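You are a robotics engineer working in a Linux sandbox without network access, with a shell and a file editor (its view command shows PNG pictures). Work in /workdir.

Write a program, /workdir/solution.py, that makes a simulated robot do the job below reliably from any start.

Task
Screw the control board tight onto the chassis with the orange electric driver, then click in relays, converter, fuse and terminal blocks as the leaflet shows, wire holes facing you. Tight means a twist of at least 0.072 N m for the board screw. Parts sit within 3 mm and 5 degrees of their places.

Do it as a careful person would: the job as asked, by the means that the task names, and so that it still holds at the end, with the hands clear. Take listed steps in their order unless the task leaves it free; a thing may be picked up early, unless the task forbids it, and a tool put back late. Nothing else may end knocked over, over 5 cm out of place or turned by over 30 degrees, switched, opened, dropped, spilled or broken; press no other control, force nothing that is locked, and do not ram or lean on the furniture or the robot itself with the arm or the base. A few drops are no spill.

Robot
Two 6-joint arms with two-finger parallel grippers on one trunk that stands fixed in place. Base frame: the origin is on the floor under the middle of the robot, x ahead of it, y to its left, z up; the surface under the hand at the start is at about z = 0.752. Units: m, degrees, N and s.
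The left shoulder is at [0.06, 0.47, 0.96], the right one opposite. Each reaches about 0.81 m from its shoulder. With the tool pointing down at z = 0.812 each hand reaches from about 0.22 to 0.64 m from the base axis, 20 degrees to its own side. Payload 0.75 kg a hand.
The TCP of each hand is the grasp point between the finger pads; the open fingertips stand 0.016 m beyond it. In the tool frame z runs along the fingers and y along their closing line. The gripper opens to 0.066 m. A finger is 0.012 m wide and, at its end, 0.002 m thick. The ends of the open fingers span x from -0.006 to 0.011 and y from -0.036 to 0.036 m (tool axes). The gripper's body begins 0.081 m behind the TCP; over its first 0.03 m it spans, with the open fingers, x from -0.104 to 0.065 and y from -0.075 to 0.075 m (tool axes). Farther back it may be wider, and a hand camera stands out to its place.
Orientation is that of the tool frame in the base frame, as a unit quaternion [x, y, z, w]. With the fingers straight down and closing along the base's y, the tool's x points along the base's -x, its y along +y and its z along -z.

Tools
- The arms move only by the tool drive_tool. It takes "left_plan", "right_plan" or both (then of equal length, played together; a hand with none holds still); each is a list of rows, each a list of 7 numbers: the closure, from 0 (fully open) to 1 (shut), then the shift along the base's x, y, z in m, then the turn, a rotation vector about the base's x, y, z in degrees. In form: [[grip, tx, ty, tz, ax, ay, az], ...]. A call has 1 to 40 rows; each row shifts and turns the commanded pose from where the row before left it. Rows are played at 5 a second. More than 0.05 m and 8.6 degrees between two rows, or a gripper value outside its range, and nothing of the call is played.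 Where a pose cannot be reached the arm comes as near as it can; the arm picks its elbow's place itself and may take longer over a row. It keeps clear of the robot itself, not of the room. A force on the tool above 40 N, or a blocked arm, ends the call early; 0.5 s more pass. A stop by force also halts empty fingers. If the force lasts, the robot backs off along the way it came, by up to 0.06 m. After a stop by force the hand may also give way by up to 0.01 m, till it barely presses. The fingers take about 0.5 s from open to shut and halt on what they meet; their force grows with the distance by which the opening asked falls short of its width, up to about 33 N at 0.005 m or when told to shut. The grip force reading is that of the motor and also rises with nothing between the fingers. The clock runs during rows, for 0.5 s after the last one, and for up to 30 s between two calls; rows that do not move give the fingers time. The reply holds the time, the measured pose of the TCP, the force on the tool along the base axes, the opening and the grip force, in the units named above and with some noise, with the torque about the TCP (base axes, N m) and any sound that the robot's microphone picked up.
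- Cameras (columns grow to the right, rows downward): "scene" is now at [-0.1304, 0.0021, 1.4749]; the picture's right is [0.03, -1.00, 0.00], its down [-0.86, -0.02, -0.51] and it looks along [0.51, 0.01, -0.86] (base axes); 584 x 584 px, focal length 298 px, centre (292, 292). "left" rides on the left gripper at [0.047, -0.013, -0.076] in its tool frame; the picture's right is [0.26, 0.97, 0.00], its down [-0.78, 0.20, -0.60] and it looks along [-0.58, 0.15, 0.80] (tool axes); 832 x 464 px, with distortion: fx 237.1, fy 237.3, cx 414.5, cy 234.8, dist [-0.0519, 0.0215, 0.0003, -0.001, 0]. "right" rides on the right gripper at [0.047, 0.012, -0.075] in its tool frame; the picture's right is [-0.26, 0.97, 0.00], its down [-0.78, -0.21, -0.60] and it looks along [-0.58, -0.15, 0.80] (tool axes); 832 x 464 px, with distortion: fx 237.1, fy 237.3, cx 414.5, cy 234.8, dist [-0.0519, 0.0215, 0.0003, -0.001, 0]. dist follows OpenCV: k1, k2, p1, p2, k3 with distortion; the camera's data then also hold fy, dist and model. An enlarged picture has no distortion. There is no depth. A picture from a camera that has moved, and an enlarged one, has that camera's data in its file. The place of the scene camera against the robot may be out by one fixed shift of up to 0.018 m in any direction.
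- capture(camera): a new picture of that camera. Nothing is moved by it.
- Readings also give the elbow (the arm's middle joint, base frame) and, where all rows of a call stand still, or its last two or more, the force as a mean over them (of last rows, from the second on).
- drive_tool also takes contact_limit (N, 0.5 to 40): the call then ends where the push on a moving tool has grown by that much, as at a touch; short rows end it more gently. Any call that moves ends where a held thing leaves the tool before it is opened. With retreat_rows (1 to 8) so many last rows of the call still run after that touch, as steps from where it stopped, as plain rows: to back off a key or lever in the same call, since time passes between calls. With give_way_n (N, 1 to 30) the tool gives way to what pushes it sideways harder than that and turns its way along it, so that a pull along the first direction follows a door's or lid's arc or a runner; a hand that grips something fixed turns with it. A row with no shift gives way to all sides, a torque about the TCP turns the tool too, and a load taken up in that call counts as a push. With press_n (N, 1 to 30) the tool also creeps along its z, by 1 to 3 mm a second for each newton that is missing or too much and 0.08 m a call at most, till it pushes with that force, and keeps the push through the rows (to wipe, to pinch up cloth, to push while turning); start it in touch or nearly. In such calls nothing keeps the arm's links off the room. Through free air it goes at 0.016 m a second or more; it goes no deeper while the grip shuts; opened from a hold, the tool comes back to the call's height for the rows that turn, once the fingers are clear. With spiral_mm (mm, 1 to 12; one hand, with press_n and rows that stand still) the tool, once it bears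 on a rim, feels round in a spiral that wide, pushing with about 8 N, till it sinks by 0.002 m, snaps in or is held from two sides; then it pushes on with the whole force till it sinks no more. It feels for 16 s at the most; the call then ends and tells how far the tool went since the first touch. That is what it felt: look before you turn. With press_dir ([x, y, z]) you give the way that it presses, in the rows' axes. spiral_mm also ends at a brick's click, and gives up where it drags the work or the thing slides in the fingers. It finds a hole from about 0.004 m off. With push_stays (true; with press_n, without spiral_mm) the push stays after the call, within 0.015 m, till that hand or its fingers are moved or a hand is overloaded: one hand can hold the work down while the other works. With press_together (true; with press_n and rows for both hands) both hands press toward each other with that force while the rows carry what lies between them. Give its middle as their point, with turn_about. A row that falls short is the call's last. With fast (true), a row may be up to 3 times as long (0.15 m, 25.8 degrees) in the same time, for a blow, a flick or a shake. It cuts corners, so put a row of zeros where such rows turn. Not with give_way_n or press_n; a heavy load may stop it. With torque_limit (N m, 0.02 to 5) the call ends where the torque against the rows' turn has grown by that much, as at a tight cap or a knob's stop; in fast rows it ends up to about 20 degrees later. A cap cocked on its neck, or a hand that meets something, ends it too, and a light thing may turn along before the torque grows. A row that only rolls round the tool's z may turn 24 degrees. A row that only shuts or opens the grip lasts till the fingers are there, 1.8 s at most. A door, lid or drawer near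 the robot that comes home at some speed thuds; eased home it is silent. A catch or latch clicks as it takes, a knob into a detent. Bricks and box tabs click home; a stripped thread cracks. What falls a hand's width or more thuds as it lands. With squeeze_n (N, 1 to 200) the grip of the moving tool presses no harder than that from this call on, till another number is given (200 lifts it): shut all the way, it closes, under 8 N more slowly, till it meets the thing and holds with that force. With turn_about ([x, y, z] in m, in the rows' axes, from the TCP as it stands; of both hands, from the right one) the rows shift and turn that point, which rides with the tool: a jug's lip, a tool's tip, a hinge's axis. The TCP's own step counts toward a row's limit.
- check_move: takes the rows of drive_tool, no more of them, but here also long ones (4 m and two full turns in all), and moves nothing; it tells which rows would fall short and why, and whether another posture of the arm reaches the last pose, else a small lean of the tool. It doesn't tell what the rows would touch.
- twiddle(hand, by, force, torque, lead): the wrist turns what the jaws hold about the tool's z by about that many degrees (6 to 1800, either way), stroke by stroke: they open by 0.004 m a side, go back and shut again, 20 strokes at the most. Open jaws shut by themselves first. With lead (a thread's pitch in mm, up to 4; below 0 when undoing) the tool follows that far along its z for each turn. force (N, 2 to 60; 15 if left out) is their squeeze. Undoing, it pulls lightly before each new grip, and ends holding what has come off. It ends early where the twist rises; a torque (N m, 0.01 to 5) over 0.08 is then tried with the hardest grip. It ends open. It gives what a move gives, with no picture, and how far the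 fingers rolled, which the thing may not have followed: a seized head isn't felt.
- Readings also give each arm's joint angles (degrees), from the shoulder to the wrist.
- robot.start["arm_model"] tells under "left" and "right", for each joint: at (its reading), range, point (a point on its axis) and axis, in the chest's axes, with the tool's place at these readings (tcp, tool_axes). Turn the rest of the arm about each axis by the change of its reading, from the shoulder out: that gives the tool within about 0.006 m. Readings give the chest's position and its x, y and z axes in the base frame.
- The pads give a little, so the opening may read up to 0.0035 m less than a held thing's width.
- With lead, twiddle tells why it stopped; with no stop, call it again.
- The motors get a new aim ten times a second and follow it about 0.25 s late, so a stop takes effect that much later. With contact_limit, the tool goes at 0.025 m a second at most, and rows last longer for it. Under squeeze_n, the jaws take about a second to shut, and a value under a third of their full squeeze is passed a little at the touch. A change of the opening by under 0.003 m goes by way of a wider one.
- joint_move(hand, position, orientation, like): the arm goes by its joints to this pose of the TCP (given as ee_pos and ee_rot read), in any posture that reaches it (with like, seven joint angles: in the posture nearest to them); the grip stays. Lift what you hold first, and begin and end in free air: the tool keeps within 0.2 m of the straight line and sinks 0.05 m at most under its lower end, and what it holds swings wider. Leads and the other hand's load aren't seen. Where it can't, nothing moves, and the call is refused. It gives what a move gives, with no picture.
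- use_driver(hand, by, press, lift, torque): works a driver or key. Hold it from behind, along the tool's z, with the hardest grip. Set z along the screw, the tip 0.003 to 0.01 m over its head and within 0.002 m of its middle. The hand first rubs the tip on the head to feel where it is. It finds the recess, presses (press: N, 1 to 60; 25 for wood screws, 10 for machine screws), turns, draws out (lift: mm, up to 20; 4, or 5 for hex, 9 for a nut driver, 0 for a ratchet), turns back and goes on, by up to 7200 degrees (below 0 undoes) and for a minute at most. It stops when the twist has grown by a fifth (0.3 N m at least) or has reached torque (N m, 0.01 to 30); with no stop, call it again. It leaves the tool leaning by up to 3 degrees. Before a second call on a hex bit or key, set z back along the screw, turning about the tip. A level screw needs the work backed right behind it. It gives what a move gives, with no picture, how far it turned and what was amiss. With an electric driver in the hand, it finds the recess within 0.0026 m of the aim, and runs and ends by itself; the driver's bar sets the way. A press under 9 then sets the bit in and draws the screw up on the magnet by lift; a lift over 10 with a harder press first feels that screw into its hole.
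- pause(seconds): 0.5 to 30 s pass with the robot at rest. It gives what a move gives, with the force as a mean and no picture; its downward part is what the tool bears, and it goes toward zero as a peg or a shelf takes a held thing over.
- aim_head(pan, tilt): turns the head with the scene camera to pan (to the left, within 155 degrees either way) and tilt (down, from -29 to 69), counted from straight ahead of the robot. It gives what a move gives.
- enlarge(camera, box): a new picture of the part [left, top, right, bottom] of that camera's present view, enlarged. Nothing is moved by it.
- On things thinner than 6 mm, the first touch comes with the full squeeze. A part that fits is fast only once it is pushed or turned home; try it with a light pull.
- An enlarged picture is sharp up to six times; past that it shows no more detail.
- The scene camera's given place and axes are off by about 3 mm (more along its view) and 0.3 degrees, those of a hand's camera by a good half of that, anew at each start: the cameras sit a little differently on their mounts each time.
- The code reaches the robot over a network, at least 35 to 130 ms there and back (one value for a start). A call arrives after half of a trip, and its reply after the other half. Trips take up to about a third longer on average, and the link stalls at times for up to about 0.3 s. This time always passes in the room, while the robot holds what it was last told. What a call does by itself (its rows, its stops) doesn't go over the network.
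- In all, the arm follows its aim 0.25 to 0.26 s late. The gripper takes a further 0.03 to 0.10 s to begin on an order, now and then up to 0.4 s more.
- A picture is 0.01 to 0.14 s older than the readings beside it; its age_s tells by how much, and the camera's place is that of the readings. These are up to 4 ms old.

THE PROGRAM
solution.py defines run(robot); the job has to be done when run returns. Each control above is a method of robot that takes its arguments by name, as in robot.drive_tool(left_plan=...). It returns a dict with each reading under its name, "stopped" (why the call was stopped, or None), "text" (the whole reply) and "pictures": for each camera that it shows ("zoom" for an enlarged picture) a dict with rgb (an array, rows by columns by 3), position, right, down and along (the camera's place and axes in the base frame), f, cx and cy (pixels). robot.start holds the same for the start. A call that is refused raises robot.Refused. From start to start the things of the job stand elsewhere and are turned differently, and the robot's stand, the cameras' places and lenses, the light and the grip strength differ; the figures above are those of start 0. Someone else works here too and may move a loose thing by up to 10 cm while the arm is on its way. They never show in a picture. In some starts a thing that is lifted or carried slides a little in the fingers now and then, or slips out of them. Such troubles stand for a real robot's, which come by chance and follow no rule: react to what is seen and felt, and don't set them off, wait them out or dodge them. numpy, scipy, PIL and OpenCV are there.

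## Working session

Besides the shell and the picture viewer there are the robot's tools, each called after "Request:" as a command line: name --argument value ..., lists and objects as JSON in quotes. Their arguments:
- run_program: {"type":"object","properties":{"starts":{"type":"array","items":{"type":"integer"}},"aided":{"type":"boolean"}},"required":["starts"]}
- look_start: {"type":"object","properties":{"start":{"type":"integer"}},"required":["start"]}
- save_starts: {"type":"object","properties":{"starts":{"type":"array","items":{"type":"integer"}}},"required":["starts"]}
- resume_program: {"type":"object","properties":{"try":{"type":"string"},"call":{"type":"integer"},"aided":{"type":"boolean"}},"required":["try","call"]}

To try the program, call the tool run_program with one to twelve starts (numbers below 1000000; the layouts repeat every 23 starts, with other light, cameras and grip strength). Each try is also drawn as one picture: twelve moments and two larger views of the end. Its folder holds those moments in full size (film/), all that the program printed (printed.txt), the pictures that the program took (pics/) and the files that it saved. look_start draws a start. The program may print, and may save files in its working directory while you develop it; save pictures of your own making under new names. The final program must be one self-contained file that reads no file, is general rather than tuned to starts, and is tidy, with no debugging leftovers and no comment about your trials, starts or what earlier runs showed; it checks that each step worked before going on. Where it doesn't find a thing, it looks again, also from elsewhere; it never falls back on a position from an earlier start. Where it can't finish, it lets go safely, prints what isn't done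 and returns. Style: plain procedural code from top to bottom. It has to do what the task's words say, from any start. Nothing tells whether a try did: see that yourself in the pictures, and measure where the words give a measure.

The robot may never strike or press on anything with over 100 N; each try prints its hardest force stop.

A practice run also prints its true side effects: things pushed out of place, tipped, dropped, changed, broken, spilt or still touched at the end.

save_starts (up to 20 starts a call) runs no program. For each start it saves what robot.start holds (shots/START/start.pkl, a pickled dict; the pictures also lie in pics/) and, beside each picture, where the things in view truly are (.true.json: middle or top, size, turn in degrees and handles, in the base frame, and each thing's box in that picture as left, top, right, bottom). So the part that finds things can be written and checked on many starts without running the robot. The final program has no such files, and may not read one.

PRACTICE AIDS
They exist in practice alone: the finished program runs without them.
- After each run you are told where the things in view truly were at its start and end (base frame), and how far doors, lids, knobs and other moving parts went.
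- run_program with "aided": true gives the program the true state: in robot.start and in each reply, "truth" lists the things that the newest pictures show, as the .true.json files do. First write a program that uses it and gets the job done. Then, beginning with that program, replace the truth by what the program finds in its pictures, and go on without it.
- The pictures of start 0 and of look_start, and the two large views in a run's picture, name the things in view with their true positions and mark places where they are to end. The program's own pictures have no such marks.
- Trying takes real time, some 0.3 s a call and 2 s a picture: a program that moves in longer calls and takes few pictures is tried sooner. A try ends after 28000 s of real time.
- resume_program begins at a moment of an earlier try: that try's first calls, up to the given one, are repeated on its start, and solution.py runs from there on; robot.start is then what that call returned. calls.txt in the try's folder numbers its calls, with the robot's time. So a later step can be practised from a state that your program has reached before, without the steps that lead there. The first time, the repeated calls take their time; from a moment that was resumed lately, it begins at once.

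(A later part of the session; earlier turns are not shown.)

```bash
cd /workdir && cat src/j_steps.py src/z_run.py
```

```text
# ------------------------------------------------------------------ the steps of the job

def ring_is_whole(picture, frame):
    """Whether the white ring round the screw hole at this frame shows all round."""
    pixels = project(picture, carry(frame, circle_edges(0 * Z, 4 * MM, "white", 36)[:, AT]))
    return np.all(sample(picture["free"], pixels) > 250) and np.ptp(tone(sample(picture["rgb"], pixels))[:, 0]) < 0.35


def see_seated(job, thing, seat, sigma):
    """Look at a thing that the hand has just left; returns how far it lies from its seat, as a twist."""
    model, blockers = thing["model"], blockers_for(job, [thing])
    point = carry(seat, model["middle"])
    room = around(point, model["radius"] + 0.008)
    near = [arm for arm in job["arms"] if norm(hand_frame(arm)[:3, 3] - point) < 0.3]
    pictures = [scene_picture(job, room)] + [hand_picture(job, arm, room, 900) for arm in near]
    pictures = [pin_down(job, picture, point) for picture in pictures]
    found = search(pictures, model, seat, sigma, blockers, point)
    note("seated", thing["kind"], found["hits"], found["share"], twist_between(seat, found["frame"], point) / spread(1, 1))  # DEV
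    for picture in pictures: sketch(job, picture, model, found["frame"], blockers)  # DEV
    for picture in pictures if thing["kind"] == "screw" else (): note("ring", ring_is_whole(picture, shifted(seat, Z * 0.011)))  # DEV
    mirrors = thing["kind"] == "screw" and not any(ring_is_whole(each, shifted(seat, Z * 0.011)) for each in pictures)
    if found["share"] < (0.15 if mirrors else 0.33):
        thing["frame"] = None
        raise Trouble("the " + thing["kind"] + " isn't where the hand left it")
    thing["frame"] = found["frame"]
    return twist_between(seat, found["frame"], point)


def on_board(job, x, y, z):
    """A frame on the board as it sits, or will sit, on the chassis."""
    board = things_of(job, "board")[0]
    frame = board["frame"] if board["seat"] else things_of(job, "chassis")[0]["frame"] @ pose(mm(0, 0, 19.8))
    return frame @ pose(mm(x, y, z))


def all_round(frame, step):
    return [frame @ upright(0 * Z, yaw) for yaw in range(0, 360, step)]


def seats_at(job, kind, place):
    """The frames that a screw or part may have at a place on the board when the hand lets go of it."""
    if kind == "screw":
        return all_round(on_board(job, *place, -7), 30)
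    return all_round(on_board(job, *place, SOCKET_FLOOR), 360 if "terminal" in kind else 180)


def put_aside(job, thing, board):
    """Move a small thing to a place from which it can go to the board later."""
    kind, ways = thing["kind"], ways_to_take(job, thing)
    places = SCREW_HOLES[2:] if kind == "screw" else [(x, y) for other, x, y in SOCKETS if other == kind]
    if ways and take(job, ways[0]):
        note("plan", kind, middle_of(thing), "early cost", ways[0]["cost"], "pitch", 180 - lean_of(ways[0]["grip"]), "skew", skew_of(kind, ways[0]["grip"]))  # DEV
        plan = plan_with_stop(job, room_for(job, thing, board), [way_in_hand(ways[0]["arm"])],
                              [seat for place in places for seat in seats_at(job, kind, place)])
        if plan is None:
            raise Trouble("there is no room for the " + kind)
        put_down(job, plan["arm"], [plan["stop"]])


def least_cost(job, thing, extra=(), without=()):
    """How hard a thing is to take with these solids added to the bench and these things gone from it."""
    ways = ways_to_take(dict(job, things=standing(job, without)), thing, extra)
    return ways[0]["cost"] if ways else OUT_OF_REACH


def fetch_out(job):
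    """Put aside those screws and parts that the board would cut off from the hands, and what is in their way."""
    board = placed(MODELS["board"]["solids"], on_board(job, 0, 0, 0))
    parts = [box for kind, x, y in SOCKETS for box in placed(MODELS[kind]["solids"], seats_at(job, kind, (x, y))[0])]
    for _ in range(8):
        small = [thing for kind in ("screw", *PARTS) for thing in loose_things(job, kind)]
        to_move = []
        for i, thing in enumerate(small):
            earlier = [other for other in small[:i] if other["kind"].split()[-1] != thing["kind"].split()[-1]]
            later = least_cost(job, thing, board + ([] if thing["kind"] == "screw" else parts), earlier)
            now = least_cost(job, thing) if later > 4 else later
            if now < later - 1:
                to_move.append(thing)
            elif later >= OUT_OF_REACH:
                to_move += [other for other in small if 0 < norm(middle_of(other) - middle_of(thing)) < 0.14
                            and least_cost(job, thing, without=[other]) < OUT_OF_REACH][:1]
        if not to_move:
            return
        put_aside(job, to_move[0], board)


def seat_board(job):
    seat = on_board(job, 0, 0, 0)
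    arm = fetch(job, "board", [seat])
    seat, watcher = bring_over(job, arm, [seat], 0.008)
    for _ in range(5):
        settle(job, arm, hand_for(arm, seat, 0.012), MM)
        push(job, arm, hand_for(arm, seat), 2, 2)
        if norm(twist_between(seat, measure_load(job, arm, watcher)) / spread(2, 1.2)) < 1:
            break
        glide(job, arm, hand_for(arm, seat, 0.016), learn=False)
        measure_load(job, arm, watcher)
    else:
        raise Trouble("the board doesn't go over its pins")
    board = let_go(job, arm)
    if norm(see_seated(job, board, seat, spread(1.5, 1)) / spread(1.6, 1)) > 1:
        raise Trouble("the board doesn't lie flat on its posts")
    board["seat"] = "chassis"


def set_screw(job, hole):
    """Stand a screw in a hole of the board."""
    seats = seats_at(job, "screw", hole)
    arm = fetch(job, "screw", seats)
    seat, watcher = bring_over(job, arm, seats, 0.007)
    for _ in range(3):
        feel_in(job, arm, watcher, shifted(seat, Z * 0.007), 0.6 * MM)
        push(job, arm, hand_for(arm, seat), 0.5)
        if (load_frame(arm) - seat)[2, 3] < 2.5 * MM:
            break
    else:
        raise Trouble("the screw doesn't go down its hole")
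    screw = let_go(job, arm)
    miss = see_seated(job, screw, shifted(seat, -Z * 4 * MM), spread((0.7, 0.7, 2), 2))
    if norm(miss[:2]) > 2 * MM or miss[2] > 7 * MM:
        raise Trouble("the screw doesn't stand in its hole")
    screw["seat"] = hole


def driver_seats(job, hole):
    return all_round(on_board(job, *hole, 3), 10)


def take_driver(job, tasks):
    """Take the driver by the grip that suits most of the tasks, each of which is a list of seats."""
    for _ in range(4):
        if not loose_things(job, "driver"):
            hunt(job, "driver")
        driver = things_of(job, "driver")[0]
        room = room_for(job, driver)

        def onward(way):
            efforts = np.array([best_seat(room, way["arm"], way["grip"], way["width"], seats)[0] for seats in tasks])
            height = 0.195 if efforts.max() > 6 else 0.165
            return np.minimum(efforts, 8).sum() + abs(carry(way["grip"], PAD)[2] - height) / 0.03

        plan = cheapest(ways_to_take(job, driver), onward)
        if plan is None:
            break
        note("driver plan", plan["arm"]["name"], plan["cost"], carry(plan["grip"], PAD), 180 - lean_of(plan["grip"]), [round(best_seat(room, plan["arm"], plan["grip"], plan["width"], seats)[0], 1) for seats in tasks])  # DEV
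        if take(job, plan):
            return plan["arm"]
    raise Trouble("no hand can get at the driver")


def plan_hand_over(job, giver, seats):
    """Where the driver is held out, and the other hand's grip on it that reaches one of the seats."""
    taker, driver, width = other_arm(job, giver), giver["load"], giver["width"]
    room, best = room_for(job, driver), None
    ways = [{"cost": best_seat(room, taker, grip, width, seats)[0], "grip": grip} for grip, _ in grips_for("driver", np.eye(4))]
    ways.sort(key=lambda way: way["cost"])
    for x in (0.28, 0.36, 0.44):
        for place in all_round(pose((x, 0, MAT + 0.07)), 15):
            giving = effort(room, giver, hand_for(giver, place), 0.066)
            if giving < (best["cost"] if best else OUT_OF_REACH):
                solids = arm_solids(dict(giver, opening=0.066), joints_for(giver, hand_for(giver, place)))
                beside = room_for(job, driver, [(centre, half + 5 * MM) for centre, half in solids])
                way = cheapest(ways, lambda way: giving + effort(beside, taker, place @ way["grip"], 0.066),
                               best["cost"] if best else OUT_OF_REACH)
                best = dict(way, place=place) if way else best
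    if best is None:
        raise Trouble("the hands can't pass the driver on")
    note("hand over", best["cost"], best["place"][:3, 3], yaw_of(best["place"]), carry(best["grip"], PAD), best["grip"][:3, 2])  # DEV
    return best["place"], best["grip"]


def hand_over(job, giver, seats):
    taker, driver = other_arm(job, giver), giver["load"]
    place, grip = plan_hand_over(job, giver, seats)
    park(job, taker)
    travel(job, giver, joints_for(giver, hand_for(giver, place)))
    measure_load(job, giver)
    settle(job, giver, hand_for(giver, place), 2 * MM)
    travel(job, taker, joints_for(taker, backed_off("driver", place @ grip), joints_for(taker, place @ grip)))
    sight(job, taker)
    picture = hand_picture(job, taker, around(carry(place, driver["model"]["middle"]), 0.09))
    found = search([picture], driver["model"], load_frame(giver), spread(2, 0.7), centre=carry(place @ grip, PAD))
    note("offered", found["hits"], found["share"], twist_between(load_frame(giver), found["frame"], carry(place @ grip, PAD)) / spread(1, 1))  # DEV
    sketch(job, picture, driver["model"], found["frame"])  # DEV
    driver["frame"] = found["frame"] if found["share"] > 0.5 else load_frame(giver)
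    settle(job, taker, driver["frame"] @ grip, 1.5 * MM)
    close_on(job, taker, driver, grip, giver["width"])
    let_go(job, giver)
    park(job, giver)
    measure_load(job, taker)
    return taker


def driver_hand(job, tasks):
    """The arm that holds the driver so that it reaches the first of the tasks."""
    arm = next((arm for arm in job["arms"] if arm["load"]), None) or take_driver(job, tasks)
    room = room_for(job, arm["load"])
    if best_seat(room, arm, inverse(arm["hold"]), arm["width"], tasks[0])[0] > 9:
        arm = hand_over(job, arm, tasks[0])
    return arm


def drive(job, arm, seat):
    """Press the driver on the screw, which makes it run, till the screw is down and twists back. Returns the twist."""
    board = seat[2, 3] - 0.003
    push(job, arm, hand_for(arm, seat, 2.5 * MM), 3, 0)
    heights, twists = [load_frame(arm)[2, 3] - board], [0.0]
    for _ in range(26):
        reply = push(job, arm, hand_for(arm, seat, heights[-1] - 3.3 * MM), 7, 0)
        heights.append(load_frame(arm)[2, 3] - board)
        twists.append(reply[arm["name"] + "_ft_torque"][2])
        note("drive", heights[-1] * 1000, reply[arm["name"] + "_ft_torque"])  # DEV
        twist = max(twists[-2:]) - max(np.median(twists[:-1]), 0)
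        if twist > 0.13 and heights[-1] < 2.3 * MM and heights[-2] - heights[-1] < 0.3 * MM:
            return twist
        if len(heights) > 5 and heights[-6] - heights[-1] < 0.5 * MM or heights[-1] < -2 * MM:
            break
    return 0.0


def tighten(job, hole):
    if not any(screw["seat"] == hole for screw in things_of(job, "screw")):
        set_screw(job, hole)
    screws = [screw for screw in things_of(job, "screw") if screw["seat"] and not screw["tight"]]
    screws.sort(key=lambda screw: screw["seat"] != hole)
    tasks = [driver_seats(job, screw["seat"]) for screw in screws]
    arm = driver_hand(job, tasks)
    seat, watcher = bring_over(job, arm, tasks[0], 0.007)
    for _ in range(4):
        measure_tip(job, arm, watcher)
        settle(job, arm, hand_for(arm, seat, 0.009), MM)
        twist = drive(job, arm, seat)
        glide(job, arm, shifted(hand_frame(arm), Z * 0.016), learn=False)
        if twist:
            print("The screw at", hole, "is tight: it twists back with", round(twist, 2), "N m.")
            screws[0]["tight"], screws[0]["frame"] = True, on_board(job, *hole, -16)
            return
        measure_load(job, arm, watcher)
        glide(job, arm, hand_for(arm, seat, 0.013))
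    raise Trouble("the screw doesn't get tight")


def return_driver(job):
    home = things_of(job, "driver")[0]["home"]
    seats = [upright(carry(home, Z * 0.05) - Z * 0.05, yaw_of(home) + yaw) for yaw in (0, 10, -10, 20, -20)]
    arm = driver_hand(job, [seats])
    seat, _ = bring_over(job, arm, seats, 0.064, watched=False)
    feel_in(job, arm, None, shifted(seat, Z * 0.063), 1.5 * MM)
    glide(job, arm, hand_for(arm, seat, 0.05), learn=False)
    if (load_frame(arm) - seat)[2, 3] > 0.056:
        raise Trouble("the driver doesn't go down its holder")
    glide(job, arm, hand_for(arm, seat, -MM), learn=False)
    driver = let_go(job, arm)
    if norm(see_seated(job, driver, seat, spread(3, 1.5)) / spread(15, 15)) > 1:
        raise Trouble("the driver doesn't stand in its holder")


def click_in(job, kind, x, y):
    seats = seats_at(job, kind, (x, y))
    depth = (PARTS[kind][2] - SOCKET_FLOOR) * MM
    arm = fetch(job, kind, seats)
    seat, watcher = bring_over(job, arm, seats, depth)
    job["heard"] = ""
    for _ in range(3):
        feel_in(job, arm, watcher, shifted(seat, Z * depth), 1.2 * MM)
        for force in (7, 12, 18, 24):
            clicked = "snap" in job["heard"]
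            push(job, arm, hand_for(arm, seat), force, 2)
            if clicked:
                break
        push(job, arm, hand_for(arm, seat), 2)
        if "snap" in job["heard"]:
            break
    else:
        raise Trouble("the " + kind + " doesn't click in")
    part = let_go(job, arm, False)
    if norm(see_seated(job, part, seat, spread(1, 2)) / spread(2, 4)) > 1:
        raise Trouble("the " + kind + " doesn't sit home")
    part["seat"] = (x, y)


# ------------------------------------------------------------------ the job

def new_job(robot):
    start = robot.start
    job = {"robot": robot, "arms": [new_arm("left", 1, start), new_arm("right", -1, start)], "gains": None,
           "heard": "", "misses": []}
    take_readings(job, start)
    for arm in job["arms"]:
        shot = start["pictures"][arm["name"]]
        arm["view"] = as_picture(shot, given_frame(shot))
        arm["mount"] = arm["given mount"] = inverse(chain(arm, arm["q"])[0]) @ given_frame(shot)
        arm["aim"] = arm["q"] - lag(arm, arm["q"], 0)
        arm["park"] = joints_for(arm, pointing(arm, arm["shoulder"] + [0.2, 0.14 * arm["side"], 0.13], 10))
    lowest = min(hand_frame(arm)[2, 3] for arm in job["arms"])
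    unseen = {"solids": [solid(0 * Z, (3, 3, min(lowest - 0.05, 0.98)))]}
    counts = {"screw": 4, "blue relay": 2, "yellow relay": 2}
    job["things"] = [new_thing("bench", np.eye(4), unseen)]
    job["things"] += [new_thing(kind) for kind in MODELS for _ in range(counts.get(kind, 1))]
    return job


def look_round(job):
    """Move the arms out of the way and find the things on the bench."""
    for arm in job["arms"]:
        park(job, arm)
    for pan, tilt in ((0, 50), (8, 44), (-8, 56)):
        job["robot"].aim_head(pan=pan, tilt=tilt)
        shot = job["robot"].capture(camera="scene")["pictures"]["scene"]
        job["scene"] = as_picture(shot, given_frame(shot))
        job["tiles"] = bench_tiles(job["scene"])
        bench = {"solids": [solid(0 * Z, (3, 3, MAT)), solid(0 * Z, (2 * DECK_FRONT, 1.3, DECK_TOP))]}
        job["things"] = [new_thing("bench", np.eye(4), bench)] + [new_thing(old["kind"]) for old in job["things"][1:]]
        survey(job)
        if all(loose_things(job, kind) for kind in ("chassis", "holder")):
            return
    raise Trouble("the chassis or the driver's holder isn't to be seen")


def calibrate(job, arm):
    """Learn how the hand truly lies against its readings, by looking at the chassis from several sides."""
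    point = things_of(job, "chassis")[0]["frame"][:3, 3] + Y * 0.03 * arm["side"]
    park(job, other_arm(job, arm))
    mounted, sightings = False, 0
    for slope, spin, reach in ((60, 0, 0.26), (45, 45, 0.22), (45, -45, 0.22), (75, 0, 0.2), (40, 0, 0.3),
                               (50, 25, 0.26), (50, -25, 0.26), (35, 10, 0.2)):
        q = viewpoint(job, arm, point, reach, (slope, slope - 15), (spin,)) if sightings < 4 else None
        if q is not None:
            travel(job, arm, q)
            fingers = carry(hand_frame(arm), around(Z * 0.005, 0.05))
            mounted = mounted or learn_mount(arm, [hand_picture(job, arm), hand_picture(job, arm, fingers)])
            sightings += mounted and sight(job, arm)
    if sightings < 2:
        raise Trouble("the " + arm["name"] + " hand's camera doesn't make out the chassis")


def put_away(job, arm):
    """Put what the hand holds in a safe place."""
    thing = arm["load"]
    if thing["kind"] == "driver":
        return_driver(job)
    elif thing["kind"] == "board":
        put_down(job, arm, [thing["home"]])
    else:
        measure_load(job, arm)
        room = room_for(job, thing)
        sides = [stops for stops in stops_for(job, thing) if stops and seat_for_load(room, arm, stops)[0] < OUT_OF_REACH]
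        put_down(job, arm, (sides + [[thing["home"]]])[0])


def lift_clear(job, arm):
    """Raise a hand that is close to the things on the bench."""
    for _ in range(3):
        goal = shifted(hand_frame(arm), Z * 0.028)
        if clearance(arm, arm["q"], present_shape(arm), obstacles_for(job)) < 0.012 and line_joints(arm, arm["q"], goal):
            glide(job, arm, goal, learn=False)


def tidy_up(job):
    """After a step has gone wrong: empty the hands and look at the bench anew."""
    for arm in job["arms"]:
        lift_clear(job, arm)
    for arm in job["arms"]:
        if arm["load"]:
            put_away(job, arm)
    if "tiles" in job:
        survey(job)


def attempt(job, name, step, *details):
    """Do a step, and again from a fresh look if it goes wrong; tells whether it is done."""
    for tries in range(6):
        try:
            if tries:
                tidy_up(job)
            step(job, *details)
            return True
        except (Trouble, job["robot"].Refused) as trouble:
            print("While trying to", name + ":", trouble)
            save(job, "trouble")  # DEV
    return False


def stand_down(job):
    """Leave both hands empty and clear of the work."""
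    for arm in sorted(job["arms"], key=lambda arm: not arm["load"]) * 2:
        try:
            lift_clear(job, arm)
            if arm["load"]:
                put_away(job, arm)
            park(job, arm)
        except (Trouble, job["robot"].Refused) as trouble:
            print("While clearing the", arm["name"], "hand:", trouble)


def steps_of(job):
    steps = [("find the things", look_round)]
    steps += [("calibrate the " + arm["name"] + " hand", calibrate, arm) for arm in job["arms"][::-1]]
    steps += [("fetch out what is hard to reach", fetch_out), ("seat the board", seat_board)]
    steps += [(f"set a screw at {hole}", set_screw, hole) for hole in SCREW_HOLES]
    steps += [(f"tighten the screw at {hole}", tighten, hole) for hole in SCREW_HOLES[::-1]]
    steps += [("put the driver back", return_driver)]
    return steps + [(f"click in the {kind} at {x, y}", click_in, kind, x, y) for kind, x, y in SOCKETS]


def run(robot):
    job = new_job(robot)
    steps = steps_of(job)
    while steps and attempt(job, *steps[0]):
        steps.pop(0)
    stand_down(job)
    print("Not done: " + "; ".join(step[0] for step in steps) if steps else "The control unit is put together.")
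```

```bash
cd /workdir && cat dev/hooks.py dev/env.py dev/sub.py o.sh rp.py sk.py dev/tload.py; ls; ls tries 2>/dev/null | tail -40; df -h . | tail -1
```

```text
import pickle, time, sys, os, glob
np.set_printoptions(precision=2, suppress=True, linewidth=220)
DEV = {'n': 0, 'k': 0, 'sk': True}
def note(*a):
    print('[%d]' % DEV['n'], *['%.3g' % x if isinstance(x, (float, np.floating)) else x for x in a])
def draw(pic, model, frame, im=None, sc=1, blockers=()):
    if im is None: im = cv2.resize(np.clip(pic['rgb'][:, :, ::-1], 0, 255).astype(np.uint8), None, fx=sc, fy=sc, interpolation=cv2.INTER_CUBIC)
    keep, found, n, w = match_edges(pic, model, frame, 3, blockers)
    uv = project(pic, carry(frame, model['edges'][keep, AT]))
    for a, b, c in zip(uv, found, w):
        ok = c > 0.3 and norm(a - b) < 1.3
        cv2.circle(im, tuple((((a + .5) * sc - .5) * 8).round().astype(int).tolist()), 7, (255, 0, 255) if ok else (0, 0, 255), -1, cv2.LINE_AA, 3)
    return im
def sketch(job, pic, model, frame, blockers=()):
    if isinstance(DEV['sk'], list): DEV['sk'].append(draw(pic, model, frame, blockers=blockers))
    elif DEV['sk']:
        DEV['k'] += 1
        cv2.imwrite('sk_%04d_%03d.jpg' % (DEV['n'], DEV['k']), draw(pic, model, frame, blockers=blockers), [cv2.IMWRITE_JPEG_QUALITY, 85])
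class Rec:
    def __init__(s, robot):
        s.robot = robot; s.start = robot.start; s.Refused = robot.Refused; s.r = robot.start; s.f = open('log2.pkl', 'wb'); s.truth = list(robot.start.get('truth', []))
    def __getattr__(s, name):
        def call(**k):
            t = time.time(); r = getattr(s.robot, name)(**k); DEV['n'] += 1
            if 'left_ee_pos' in r: s.r = r
            if r.get('truth'): s.truth = r['truth']
            pickle.dump((DEV['n'], name, k, {a: b for a, b in r.items() if a != 'pictures'}, time.time() - t), s.f); s.f.flush()
            extra = {a: b for a, b in r.items() if not a.startswith(('left', 'right', 'chest', 'head')) and 'times;' not in a and a not in ('t', 'text', 'pictures', 'truth', 'taken', 'stops so far') and b is not None}
            if 'out of reach' in r.get('text', ''): extra['oor'] = [l for l in r['text'].split('\n') if 'out of reach' in l]
            if extra: print('   #', DEV['n'], name, extra)
            return r
        return call
class Slim(pickle.Pickler):
    def persistent_id(s, o):
        if isinstance(o, dict):
            for k, m in MODELS.items():
                if o is m: return ('m', k)
        if isinstance(o, Rec): return ('r', 0)
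        if isinstance(o, np.ndarray) and o.size > 200000: return ('a', o.shape)
class Fat(pickle.Unpickler):
    def persistent_load(s, p): return MODELS[p[1]] if p[0] == 'm' else None if p[0] == 'r' else np.full(p[1], 255, np.uint8)
def save(job, tag):
    Slim(open('job_%04d_%s.pkl' % (DEV['n'], tag.replace(' ', '_')), 'wb')).dump((job, DEV['n']))
    note('saved', tag, 't=%.0f' % job['robot'].r['t'], 'cpu=%.0f' % time.process_time())
def snapped(f):
    def g(job, *a, **k):
        if isinstance(job['robot'], Rec): Slim(open('fn_%04d_%s.pkl' % (DEV['n'], f.__name__), 'wb')).dump((job, a, k))
        return f(job, *a, **k)
    return g
for _n in ('look_closely', 'measure_load', 'see_seated', 'sight', 'survey', 'take'): globals()[_n] = snapped(globals()[_n])
def load(robot, pattern):
    job, DEV['n'] = Fat(open(sorted(glob.glob('/workdir/runs/' + pattern))[-1], 'rb')).load()
    job['robot'] = robot
    for t in job['things']:
        if t['kind'] in MODELS: t['model'] = MODELS[t['kind']]
    return job
def begin(robot):
    sys.stdout = open('out.txt', 'w', buffering=1)
    return Rec(robot)
def sketch_all(job, p):
    if DEV['sk'] is False: return
    im = None
    for t in standing(job)[1:]: im = draw(p, t['model'], t['frame'], im, 1, blockers_for(job, [t]))
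    if isinstance(DEV['sk'], list): return DEV['sk'].append(im)
    cv2.imwrite('survey_%04d.jpg' % DEV['n'], im)
import glob,sys
sys.path.insert(0,'/workdir/dev')
for f in sorted(glob.glob('/workdir/src/[a-z]_*.py'))+['/workdir/dev/hooks.py']: exec(compile(open(f).read(),f,'exec'))
DEV['sk']=False
def bgr(p): return np.clip(p['rgb'][:,:,::-1],0,255).astype(np.uint8)
def show(name,ims,cols=1,sc=1):
    ims=[cv2.resize(i,None,fx=sc,fy=sc,interpolation=cv2.INTER_CUBIC if sc>1 else cv2.INTER_AREA) for i in ims]
    H=max(i.shape[0] for i in ims);W=max(i.shape[1] for i in ims)
    ims=[cv2.copyMakeBorder(i,0,H-i.shape[0],0,W-i.shape[1],0) for i in ims]
    while len(ims)%cols: ims.append(ims[0]*0)
    cv2.imwrite('/workdir/view/'+name+'.jpg',np.vstack([np.hstack(ims[i:i+cols]) for i in range(0,len(ims),cols)]),[cv2.IMWRITE_JPEG_QUALITY,88])
def pk(p): return Fat(open(sorted(glob.glob('/workdir/runs/'+p))[-1],'rb')).load()
def log(run):
    f=open(sorted(glob.glob('/workdir/runs/'+run+'/log2.pkl'))[-1],'rb');L=[]
    while True:
        try: L.append(pickle.load(f))
        except EOFError: return L
def adjust(make,P,pics,frame,sig=spread(0.3,0.05),reaches=(10,8,6,5,4,3,3),free=None,prior=0.05,blockers=()):
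    """fit the numbers P of a model make(**P); each picture may shift by sig"""
    ks=free or list(P);P=dict(P);F0=frame if isinstance(frame,list) else [frame]*len(pics);T=list(F0)
    for reach in reaches:
        M=make(**P);D=[]
        for k in ks:
            e=make(**dict(P,**{k:P[k]+1e-4}))['edges'];D.append((e[:,AT]-M['edges'][:,AT])/1e-4 if len(e)==len(M['edges']) else 0*M['edges'][:,AT])
        D=np.stack(D,-1);H=np.eye(len(ks))*prior;g=np.zeros(len(ks));sh=[]
        for i,pic in enumerate(pics):
            r=fit([pic],M,T[i],sig,(reach,),blockers,prior=F0[i]);T[i]=F=r['frame'];sh.append(r['share'])
            keep,found,n,w=match_edges(pic,M,F,reach,blockers)
            if not len(keep): continue
            pts=carry(F,M['edges'][keep,AT]);loc=carry(inverse(pic['frame']),pts)
            pull=(np.c_[n,-(n*loc[:,:2]).sum(1)/loc[:,2]]*pic['f']/loc[:,2:])@pic['frame'][:3,:3].T
            A=np.c_[pull,np.cross(pts-F0[i][:3,3],pull)];B=np.einsum('ni,nik->nk',pull@F[:3,:3],D[keep]);m=((found-project(pic,pts))*n).sum(1)
            w=w/(1+(m/(reach/2.5))**2)**2
            U=np.linalg.inv(A.T@(A*w[:,None])+np.diag(sig**-2.));W=B.T@(A*w[:,None])
            H+=B.T@(B*w[:,None])-W@U@W.T;g+=B.T@(w*m)-W@U@(A.T@(w*m)-twist_between(F0[i],F)/sig**2)
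        for k,d in zip(ks,np.linalg.solve(H,g)): P[k]+=d
    print({k:round(float(P[k]),2) for k in ks},np.array(sh))
    return P,T
def cast(pic,uv,point,normal):
    e=pic['frame'][:3,3];w=rays(pic,uv);return e+w*(((point-e)@normal)/(w@normal))[...,None]
import json
def fromfile(f,frame,g):
    p=json.load(open(f[:-4]+'.json'));p['rgb']=cv2.imread(f)[:,:,::-1];return as_picture(p,given_frame(p) if frame is None else frame,g)
def rectify(p,F,z,xr,yr,s=8):
    xs=np.arange(xr[1],xr[0],-1/s);ys=np.arange(yr[1],yr[0],-1/s);A,B=np.meshgrid(xs,ys,indexing='ij')
    im=np.clip(255*(np.clip(sample(p['rgb'],project(p,carry(F,np.stack([A,B,A*0+z],-1)*MM))),0,255)/255)**.6,0,255).astype(np.uint8)[:,:,::-1].copy()
    for x in range(int(np.ceil(xr[0]/10))*10,xr[1],10): v=int((xr[1]-x)*s);im[v:v+1,::5]=(255,0,255);cv2.putText(im,str(x),(0,v),0,.4,(0,255,255))
    for y in range(int(np.ceil(yr[0]/10))*10,yr[1],10): u=int((yr[1]-y)*s);im[::5,u:u+1]=(255,0,255);cv2.putText(im,str(y),(u,10),0,.4,(0,255,255))
    return im

import functools,io,contextlib
@functools.lru_cache(None)
def tape(run):
    L={l[0]:l for l in log(run)};ns=[n for n in L if L[n][1] in('enlarge','capture')]
    fs=sorted(glob.glob('/workdir/runs/%s/pics/*.png'%run),key=lambda f:int(os.path.basename(f).split('_')[0]))
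    return L,dict(zip(ns,fs[-len(ns):]))
class Tape:
    Refused=KeyError
    def __init__(s,run): s.L,s.P=tape(run)
    def __getattr__(s,name):
        def call(**k):
            DEV['n']+=1;n=DEV['n'];assert s.L[n][1]==name,(n,name,s.L[n][1]);r=dict(s.L[n][3])
            if n in s.P:
                assert k['camera']==s.L[n][2]['camera']
                p=json.load(open(s.P[n][:-4]+'.json'));p['rgb']=cv2.imread(s.P[n])[:,:,::-1];r['pictures']={'zoom':p,k['camera']:p}
            return r
        return call
def snaps(runs,name):
    return [(f.split('/')[-2],int(f.split('/')[-1][3:7])) for f in sorted(glob.glob('/workdir/runs/%s/fn_*_%s.pkl'%(runs,name)))]
def snap(run,n,name):
    n=max(m for _,m in snaps(run,name) if m<=n)
    job,a,k=pk('%s/fn_%04d_%s.pkl'%(run,n,name));job['robot']=Tape(run);DEV['n']=n
    return job,a,k
def replay(run,n,name):
    job,a,k=snap(run,n,name)
    try: r=globals()[name](job,*a,**k)
    except Trouble as e: r=e;print('Trouble',e)
    return job,a,r
def quiet(): return contextlib.redirect_stdout(io.StringIO())
def true_at(run,n,name,near=None):
    L=tape(run)[0]
    for m in range(n,0,-1):
        T=[t for t in (L[m][3].get('truth') or [] if m in L else []) if name in t['name'] and (near is None or norm(np.array(t['centre'])-near)<0.05)]
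        if T: return T[0] if near is None else min(T,key=lambda t:norm(np.array(t['centre'])-near))
def sub(p,*pairs):
    s=open('/workdir/'+p).read()
    for a,b in zip(pairs[::2],pairs[1::2]):
        assert s.count(a)==1,(p,a,s.count(a))
        s=s.replace(a,b)
    open('/workdir/'+p,'w').write(s)
import re
def fn(p,name,text):
    """replace a whole top-level function"""
    s=open('/workdir/'+p).read()
    m=re.search(r'^def '+name+r'\(.*?(?=\n\n\n|\n*\Z)',s,re.S|re.M);assert m,name
    s=s[:m.start()]+text.strip('\n')+s[m.end():] if text else s[:m.start()].rstrip('\n')+s[m.end():]
    open('/workdir/'+p,'w').write(s)
#!/bin/bash
# o.sh run from to [extra exclude]
grep -v -E "  try |glide miss|^\[[0-9]+\] (pin|stock|marks|sight|saved over${4:+|$4})" runs/$1/out.txt | awk -v a="$2" -v b="$3" '{ if (match($0,/^\[[0-9]+\]/)) n=substr($0,2,RLENGTH-2)+0; if (n>=a && n<=b) print }' | sed -E 's/\[ +/[/g; s/ +/ /g' | cut -c1-200
# rp.py run fn cols scale n...
exec(open('/workdir/dev/env.py').read())
DEV['sk']=[]
for n in sys.argv[5:]: replay(sys.argv[1],int(n),sys.argv[2])
show('a',DEV['sk'],int(sys.argv[3]),float(sys.argv[4]))
import sys,glob,cv2,numpy as np
# sk.py run cols scale pat...
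exec(open('/workdir/dev/env.py').read())
run,cols,sc=sys.argv[1],int(sys.argv[2]),float(sys.argv[3])
fs=[f for p in sys.argv[4:] for f in sorted(glob.glob('runs/%s/%s*.jpg'%(run,p if p[0].isalpha() else 'sk_'+p.zfill(4))))]
print([f.split('/')[-1][:-4] for f in fs]);show('a',[cv2.imread(f) for f in fs],cols,sc)
exec(open('/workdir/dev/env.py').read())
run=sys.argv[1];lo,hi=int(sys.argv[2]),int(sys.argv[3])
for _,n in snaps(run,'measure_load'):
    if not lo<=n<=hi: continue
    o=io.StringIO()
    with contextlib.redirect_stdout(o): job,a,F=replay(run,n,'measure_load')
    arm=a[0];th=arm['load'];m=carry(F,th['model']['middle']);t=true_at(run,DEV['n'],th['kind'].split()[-1] if 'term' not in th['kind'] else th['kind'],m)
    B=on_board(job,0,0,0);loc=inverse(B)@F;c=np.array(true_at(run,DEV['n'],'chassis')['centre'][:2]+[0.7721])
    if t: print(n,th['kind'],arm['name'][0],int(len(a)>1 and a[1] is not None),((carry(inverse(B),m)-(np.array(t['centre'])-c))*1000).round(1),'lean %.1f'%lean_of(loc),t['tilt'],' '.join(l.split()[2]+'/'+l.split()[3][1:4] for l in o.getvalue().split('\n') if l))
build.sh
dev
o.sh
pics
rp.py
runs
shots
sk.py
solution.py
src
start0
view
/dev/vda        252G  4.0G   78G   5% /
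```

```bash
cd /workdir && cat dev/e15.py dev/e14.py; ls runs | tail -12; ./o.sh 023_start0 0 2000 | grep -v push | head -70
```

```text
def run(robot):
    robot = begin(robot); DEV['sk'] = False
    job, (arm, watcher), _ = Fat(open('/workdir/runs/022_start0/fn_0415_measure_load.pkl', 'rb')).load(); job['robot'] = robot; DEV['n'] = 415
    measure_load(job, arm, watcher)
    seat = min(seats_at(job, 'yellow relay', (48.3, 19)), key=lambda s: norm(twist_between(s, load_frame(arm))[3:]))
    mouth = shifted(seat, Z * 0.008)
    for off in [(0, 0), (1.2, 0), (-1.2, 0), (0, 1.2), (0, -1.2), (1.7, 1.7), (-1.7, 1.7), (0, -2.4)]:
        for force, stir in ((8, 0), (4, 2.5), (7, 2.5), (4, 4.5)):
            target = shifted(mouth, mm(*off, 0)); before = arm['hold']
            settle(job, arm, hand_for(arm, target, 0.004), 1.5 * MM)
            push(job, arm, hand_for(arm, target, -2.5 * MM), force, 2, stir * MM)
            tip = (load_frame(arm) - mouth)[:3, 3] * 1000; f = arm['force']
            glide(job, arm, hand_for(arm, mouth, 0.009), learn=False)
            measure_load(job, arm, watcher)
            note('RES', off, force, stir, tip, f, twist_between(before, arm['hold'], PAD)[4] * 57.3)

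def run(robot):
    job = new_job(robot); out = []
    arm = job['arms'][1]
    park(job, job['arms'][0])
    start = chain(arm, arm['aim'])[0]
    def ok(frame):
        q = joints_for(arm, frame)
        if q is None: return 'limit', ''
        tw = twist_between(start, frame)
        r = robot.check_move(right_plan=[[0.0, *tw[:3].tolist(), *np.degrees(tw[3:]).tolist()]])
        return ('body' if 'body' in r['text'] else 'ok' if 'short' not in r['text'] else 'other'), r['text']
    first = True
    for y in (0.1, 0, -0.1, -0.17, -0.25, -0.33, -0.47):
        for z, tilt, spin in ((0.755, 0, 0), (0.755, 0, 90), (0.755, 30, 0), (0.755, 50, 0), (0.85, 30, 0)):
            res = []
            for x in np.arange(0.38, 0.16, -0.02):
                fr = pointing(arm, np.array([x, y, z]), tilt, spin)
                s, t = ok(fr)
                if first or s == 'other' and len(out) % 7 == 0: print(t[:300]); first = False
                out.append((fr, s, t)); res.append(s[0] if s != 'other' else '?')
            print(y, z, tilt, spin, ''.join(res))
    pickle.dump(out, open('probe.pkl', 'wb'))
015_start0
016_start0
017_start0
018_start0
019_start0
019_start17
019_start2
019_start4
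020_start0
021_start0
022_start0
023_start0
[418] load 105 0.84 [0.87 -0.22 -0.83 0.52 0.31 0.44] tip [0.97 -0.51 -0.76]
[425] load 104 0.86 [0.03 0.1 -0.09 -0.26 0.52 -0.52] tip [0.2 0.3 0.04]
[425] RES (0, 0) 8 0 [0.32 -1.05 -2.14] [-3.8 4. 9.7] 0.523
[433] load 104 0.904 [0.14 0.06 -0.2 0.01 1.53 0.05] tip [0.65 0.05 0.15]
[433] RES (0, 0) 4 2.5 [-0.15 -0.89 -2.46] [0.4 -0.2 7.2] 1.53
 # 435 drive_tool {'heard': 'snap'}
[439] load 51 0.739 [-0.14 -0. 0.87 0.14 1.53 0.06] tip [0.38 -0.06 1.2 ]
[439] RES (0, 0) 7 2.5 [-0.43 -0.92 -5.96] [3.3 -4. 9.8] 1.53
 # 440 drive_tool {'heard': 'pop'}
[447] load 106 0.898 [0.16 0. -0.47 -0.21 1.1 -0.09] tip [0.56 0.1 -0.23]
[447] RES (0, 0) 4 4.5 [0.04 -1.29 -3.68] [1.3 -0.6 10.9] 1.1
[454] load 104 0.897 [0.08 -0.03 -0.18 0.01 0.11 0.01] tip [0.12 -0.04 -0.16]
[454] RES (1.2, 0) 8 0 [3.21 -0.42 0.36] [-1.3 2.3 11.3] 0.115
[461] load 100 0.855 [-0.05 0.11 0.14 -0.32 -0.12 -0.18] tip [-0.09 0.26 0.12]
[461] RES (1.2, 0) 4 2.5 [4.8 -3.45 1.06] [1.5 -0.2 6.8] -0.123
 # 464 drive_tool {'heard': 'snap'}
[468] load 63 0.851 [0.02 -0.13 0.5 0.75 2.58 0.46] tip [0.94 -0.49 1.01]
[468] RES (1.2, 0) 7 2.5 [-0.49 -0.98 -6.3 ] [2.7 -2.1 8.7] 2.58
 # 469 drive_tool {'heard': 'pop'}
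 # 472 drive_tool {'heard': 'snap'}
[476] load 60 0.845 [0.22 0.08 0.5 0.1 4.51 -0.1 ] tip [1.9 0.06 1.28]
[476] RES (1.2, 0) 4 4.5 [0.2 -1.28 -5.41] [3.9 -1.8 8. ] 4.51
 # 477 drive_tool {'heard': 'pop'}
[484] load 101 0.863 [-0.02 0.02 -0.62 0.02 -0.56 0.11] tip [-0.24 -0. -0.7 ]
[484] RES (-1.2, 0) 8 0 [-0.6 -1.45 -3.31] [3. -2.1 9.8] -0.559
[491] load 102 0.872 [0.25 -0.07 -0.16 -0.17 0.78 0.19] tip [0.54 -0.03 -0.03]
[491] RES (-1.2, 0) 4 2.5 [-0.44 -1.13 -2.91] [0.8 -0.9 6.4] 0.778
[499] load 99 0.839 [-0.02 0.04 -0.14 0.15 -0.11 0.01] tip [-0.06 -0.02 -0.16]
[499] RES (-1.2, 0) 7 2.5 [-0.44 -1.4 -3. ] [5.1 -4. 10.8] -0.109
[505] load 104 0.897 [-0.05 0.03 0.22 0.05 0.28 -0.18] tip [0.06 0.04 0.26]
[505] RES (-1.2, 0) 4 4.5 [-0.57 -0.86 -2.75] [5.5 -4.8 7.7] 0.281
[513] load 101 0.863 [0.13 -0.08 -0.22 -0.15 0.55 0.34] tip [0.34 -0.07 -0.13]
[513] RES (0, 1.2) 8 0 [-0.58 -1.15 -2.12] [3.1 -3.9 8.4] 0.555
[521] load 93 0.809 [-0.22 -0.01 0.37 0.13 0.34 -0.42] tip [-0.1 0. 0.42]
[521] RES (0, 1.2) 4 2.5 [0.65 -1.88 -2.37] [0.6 -1.3 8.9] 0.339
[529] load 101 0.878 [0.1 -0.02 -0.3 -0.11 0.12 0.12] tip [0.14 0. -0.28]
[529] RES (0, 1.2) 7 2.5 [0.24 -0.91 -3.56] [1.8 -0.7 8.9] 0.115
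[537] load 59 0.797 [0.11 -0.04 0.74 -0.02 1.92 -0.12] tip [0.84 -0.02 1.01]
[537] RES (0, 1.2) 4 4.5 [0.53 -1.71 -4.12] [3.5 -3.2 7.1] 1.92
[543] load 93 0.869 [-0.15 0.01 -2.12 -0.11 -0.95 0.12] tip [-0.53 0.04 -2.24]
[543] RES (0, -1.2) 8 0 [-0.16 -2.36 -4.25] [0.8 -0.9 9.1] -0.946
[549] load 88 0.815 [-0.09 0.1 -0.09 -0.38 -1.4 -0.19] tip [-0.58 0.26 -0.28]
[549] RES (0, -1.2) 4 2.5 [0.74 -2.39 3.3 ] [4. -2.6 -0.7] -1.4
 # 552 drive_tool {'heard': 'snap'}
[556] load 56 0.875 [0.22 -0.09 0.62 0.17 2.69 -0.04] tip [1.17 -0.15 0.99]
[556] RES (0, -1.2) 7 2.5 [0.25 -1.61 -6.29] [1.4 -0.6 11. ] 2.69
 # 557 drive_tool {'heard': 'pop'}
 # 559 drive_tool {'heard': 'snap'}
[563] load 60 0.896 [-0.01 -0. 0.01 0.38 0.54 0.18] tip [0.19 -0.16 0.07]
[563] RES (0, -1.2) 4 4.5 [0.57 -2.8 -5.72] [3.1 -2.9 7.4] 0.542
 # 564 drive_tool {'heard': 'pop'}
[570] load 78 0.709 [-0.09 0.08 -0.43 -0.14 -1.16 0.03] tip [-0.52 0.13 -0.58]
[570] RES (1.7, 1.7) 8 0 [2.6 0.83 0.2 ] [1.2 0.5 14.2] -1.16
[576] load 93 0.838 [-0.11 -0.01 0.02 0.21 0.14 -0.16] tip [-0.06 -0.06 0.04]
[576] RES (1.7, 1.7) 4 2.5 [-0.37 -1.04 -3.4 ] [3.8 -4.2 10.6] 0.138
 # 579 drive_tool {'heard': 'snap'}
 # 580 drive_tool {'heard': 'pop'}
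[583] load 95 0.864 [0.15 -0.16 0.06 0.41 0.72 0.33] tip [0.42 -0.35 0.15]
[583] RES (1.7, 1.7) 7 2.5 [-0.33 -0.6 -6.43] [5.3 -5.8 9.4] 0.724
[589] load 93 0.838 [-0.03 0.11 0.06 -0.58 -0.01 -0.16] tip [-0.03 0.34 0.06]
[589] RES (1.7, 1.7) 4 4.5 [0.22 -1.02 -3.18] [5.5 -4.1 7.8] -0.0115
[595] load 89 0.84 [0.21 -0.15 -0.15 0.9 1.64 0.41] tip [0.82 -0.53 0.04]
[595] RES (-1.7, 1.7) 8 0 [-0.62 -0.03 -2.77] [3.8 -4.4 8.4] 1.65
[601] load 77 0.706 [-0.18 0.3 -0.01 -0.59 -0.95 -0.28] tip [-0.52 0.55 -0.12]
[601] RES (-1.7, 1.7) 4 2.5 [0.27 -0.83 -3.03] [2.2 -1.3 10.2] -0.948
 # 605 drive_tool {'heard': 'snap'}
[609] load 59 0.527 [0.21 0.02 -0.49 -0.25 -0.63 -0.14] tip [-0.02 0.13 -0.57]
[609] RES (-1.7, 1.7) 7 2.5 [-0.66 -0.26 -6.08] [6. -5.8 10.6] -0.625
[615] load 51 0.464 [0.31 0.02 -0.88 0.04 -0.53 -0.39] tip [0.12 0.05 -0.94]
[615] RES (-1.7, 1.7) 4 4.5 [-0.21 0.07 -2.08] [6. -4.4 10.7] -0.533
```

```bash
cd /workdir && time python3 dev/tload.py 022_start0 340 900
```

```text
366 blue relay l 1 [0.7 0.4 0.3] lean 1.6 1 357/.87 136/.84 96/.86 107/.79
376 blue relay l 1 [ 0.6 -0.5  0.7] lean 1.1 1 374/.91 136/.85 107/.86 112/.85
388 blue relay l 1 [1.2 0.  1. ] lean 1.4 1 338/.81 130/.85 97/.82 106/.80
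415 yellow relay l 1 [ 1.  -0.8  1.3] lean 0.1 1 344/.80 156/.83 68/.69 103/.82
425 yellow relay l 1 [ 0.6 -0.8  0.6] lean 0.7 0 334/.81 145/.76 63/.67 104/.86
435 yellow relay l 1 [ 1.2 -0.4  1. ] lean 1.1 1 356/.84 155/.83 71/.72 105/.86
446 yellow relay l 1 [ 0.7 -0.8  1.4] lean 0.7 1 352/.84 151/.80 62/.65 108/.88
457 yellow relay l 1 [ 1.4 -0.5  1.1] lean 0.8 1 343/.81 157/.84 64/.67 107/.88
469 yellow relay l 1 [ 0.3 -0.7  0.9] lean 1.6 1 341/.81 150/.78 60/.69 103/.84
479 yellow relay l 1 [0.5 0.2 1.4] lean 1.8 2 375/.87 155/.83 71/.60 101/.84
486 yellow relay l 0 [0.5 0.1 0. ] lean 0.9 3 419/.90 98/.74 65/.92
491 yellow relay l 0 [-0.8  0.7  1.1] lean 1.8 2 2/.66 0/ 67/.85
521 yellow relay r 1 [0.4 0.3 0.9] lean 2.1 0 467/.87 205/.85 37/.56 92/.70
533 yellow relay r 1 [ 1.1 -0.7  0.5] lean 0.8 0 454/.83 205/.84 36/.55 89/.70
562 yellow relay l 1 [ 1.2 -0.5  0.4] lean 0.6 1 435/.88 104/.71 89/.87 115/.85
570 yellow relay l 1 [ 0.9 -0.6  1.1] lean 1.3 1 434/.87 92/.66 77/.74 114/.87
583 yellow relay l 1 [1.2 0.1 0.9] lean 2.6 2 423/.85 95/.66 81/.81 106/.86
596 yellow relay l 1 [ 0.9 -0.8  1. ] lean 2.0 2 418/.84 98/.66 74/.82 105/.85
608 yellow relay l 1 [ 1.2 -0.6  0.6] lean 2.8 3 434/.85 97/.67 69/.71 103/.83
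620 yellow relay l 1 [0.7 0.  1.1] lean 1.2 1 437/.83 103/.70 68/.73 103/.85
631 yellow relay l 1 [ 0.9 -0.7  0.5] lean 0.7 1 443/.83 114/.72 75/.73 101/.82
638 yellow relay l 0 [0.  0.2 0.4] lean 0.8 1 511/.87 112/.83 68/.97
643 yellow relay l 0 [-1.5  0.3  1.1] lean 1.8 1 3/ 0/ 46/.60
685 yellow relay r 0 [1.  0.  0.5] lean 1.7 1 406/.84 77/.69 39/.81
711 blue relay l 0 [-0.3 -0.1  0.1] lean 0.4 1 87/.80 7/ 61/.89
735 blue relay r 1 [-0.9 -0.7  0.9] lean 2.9 0 99/.87 193/.80 55/.66 66/.67
746 blue relay r 1 [-2.1 -0.9  1.9] lean 3.2 1 105/.92 183/.79 40/.63 56/.58
775 converter l 1 [-0.2 -0.2  1.4] lean 1.7 1 330/.81 148/.53 63/.77 75/.48
806 fuse l 1 [ 0.8 -3.4  0.9] lean 3.9 2 325/.85 134/.33 91/.67 51/.39
810 fuse l 1 [ 0.6 -3.5  0.8] lean 4.9 3 361/.91 139/.33 126/.82 52/.40
821 fuse l 1 [ 0.2 -3.   1.4] lean 2.9 1 315/.87 131/.31 87/.64 49/.39
837 fuse l 1 [ 0.9 -2.5  1.6] lean 2.5 3 298/.86 160/.40 89/.66 59/.48
851 fuse l 1 [ 0.5 -1.5  1.6] lean 2.5 3 314/.9 157/.40 91/.68 66/.53
864 fuse l 1 [ 0.5 -1.7  2.5] lean 2.8 4 293/.85 157/.40 86/.65 67/.54
880 fuse l 1 [ 1.  -4.1  0.4] lean 2.6 2 307/.87 166/.41 90/.66 50/.4
894 fuse l 1 [ 1.  -1.6  2.1] lean 3.0 5 287/.85 166/.41 90/.68 67/.57
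real	0m22.567s
user	0m21.426s
sys	0m0.781s
```

```bash
cd /workdir && python3 rp.py 022_start0 measure_load 3 0.8 746 775 806
```

```text
[749] pin 105 0.929 [-0.3   0.92  0.   -0.1  -0.17  0.08]
[749] pin 183 0.796 [-0.05  0.23 -0.28  0.05 -0.03  0.02]
[749] pin 40 0.635 [-0.03 -0.14 -0.38 -0.01 -0.    0.04]
[749] load 56 0.589 [-0.02  0.14 -0.46 -0.19 -1.27 -0.04] tip [-0.49  0.2  -0.38]
[778] pin 330 0.815 [-0.11  0.7  -0.5  -0.08 -0.2   0.16]
[778] pin 148 0.536 [ 1.73  2.36 -1.94  0.28 -0.46 -0.22]
[778] pin 63 0.778 [-0.12 -0.42  0.16 -0.01  0.01  0.08]
[778] load 75 0.481 [-2.11  0.21 -0.59 -0.44  0.57 -0.11] tip [-1.98  0.29 -0.66]
[809] pin 325 0.853 [ 0.38  0.59 -0.68 -0.01 -0.18  0.1 ]
[809] pin 134 0.336 [-0.5  -0.76 -0.35 -0.13 -0.19  0.04]
[809] pin 91 0.679 [ 0.23 -1.39  0.72 -0.01 -0.16  0.  ]
[809] load 51 0.398 [-3.93  0.55  1.36 -0.22  2.21  0.24] tip [-3.44  0.65  0.9 ]
```

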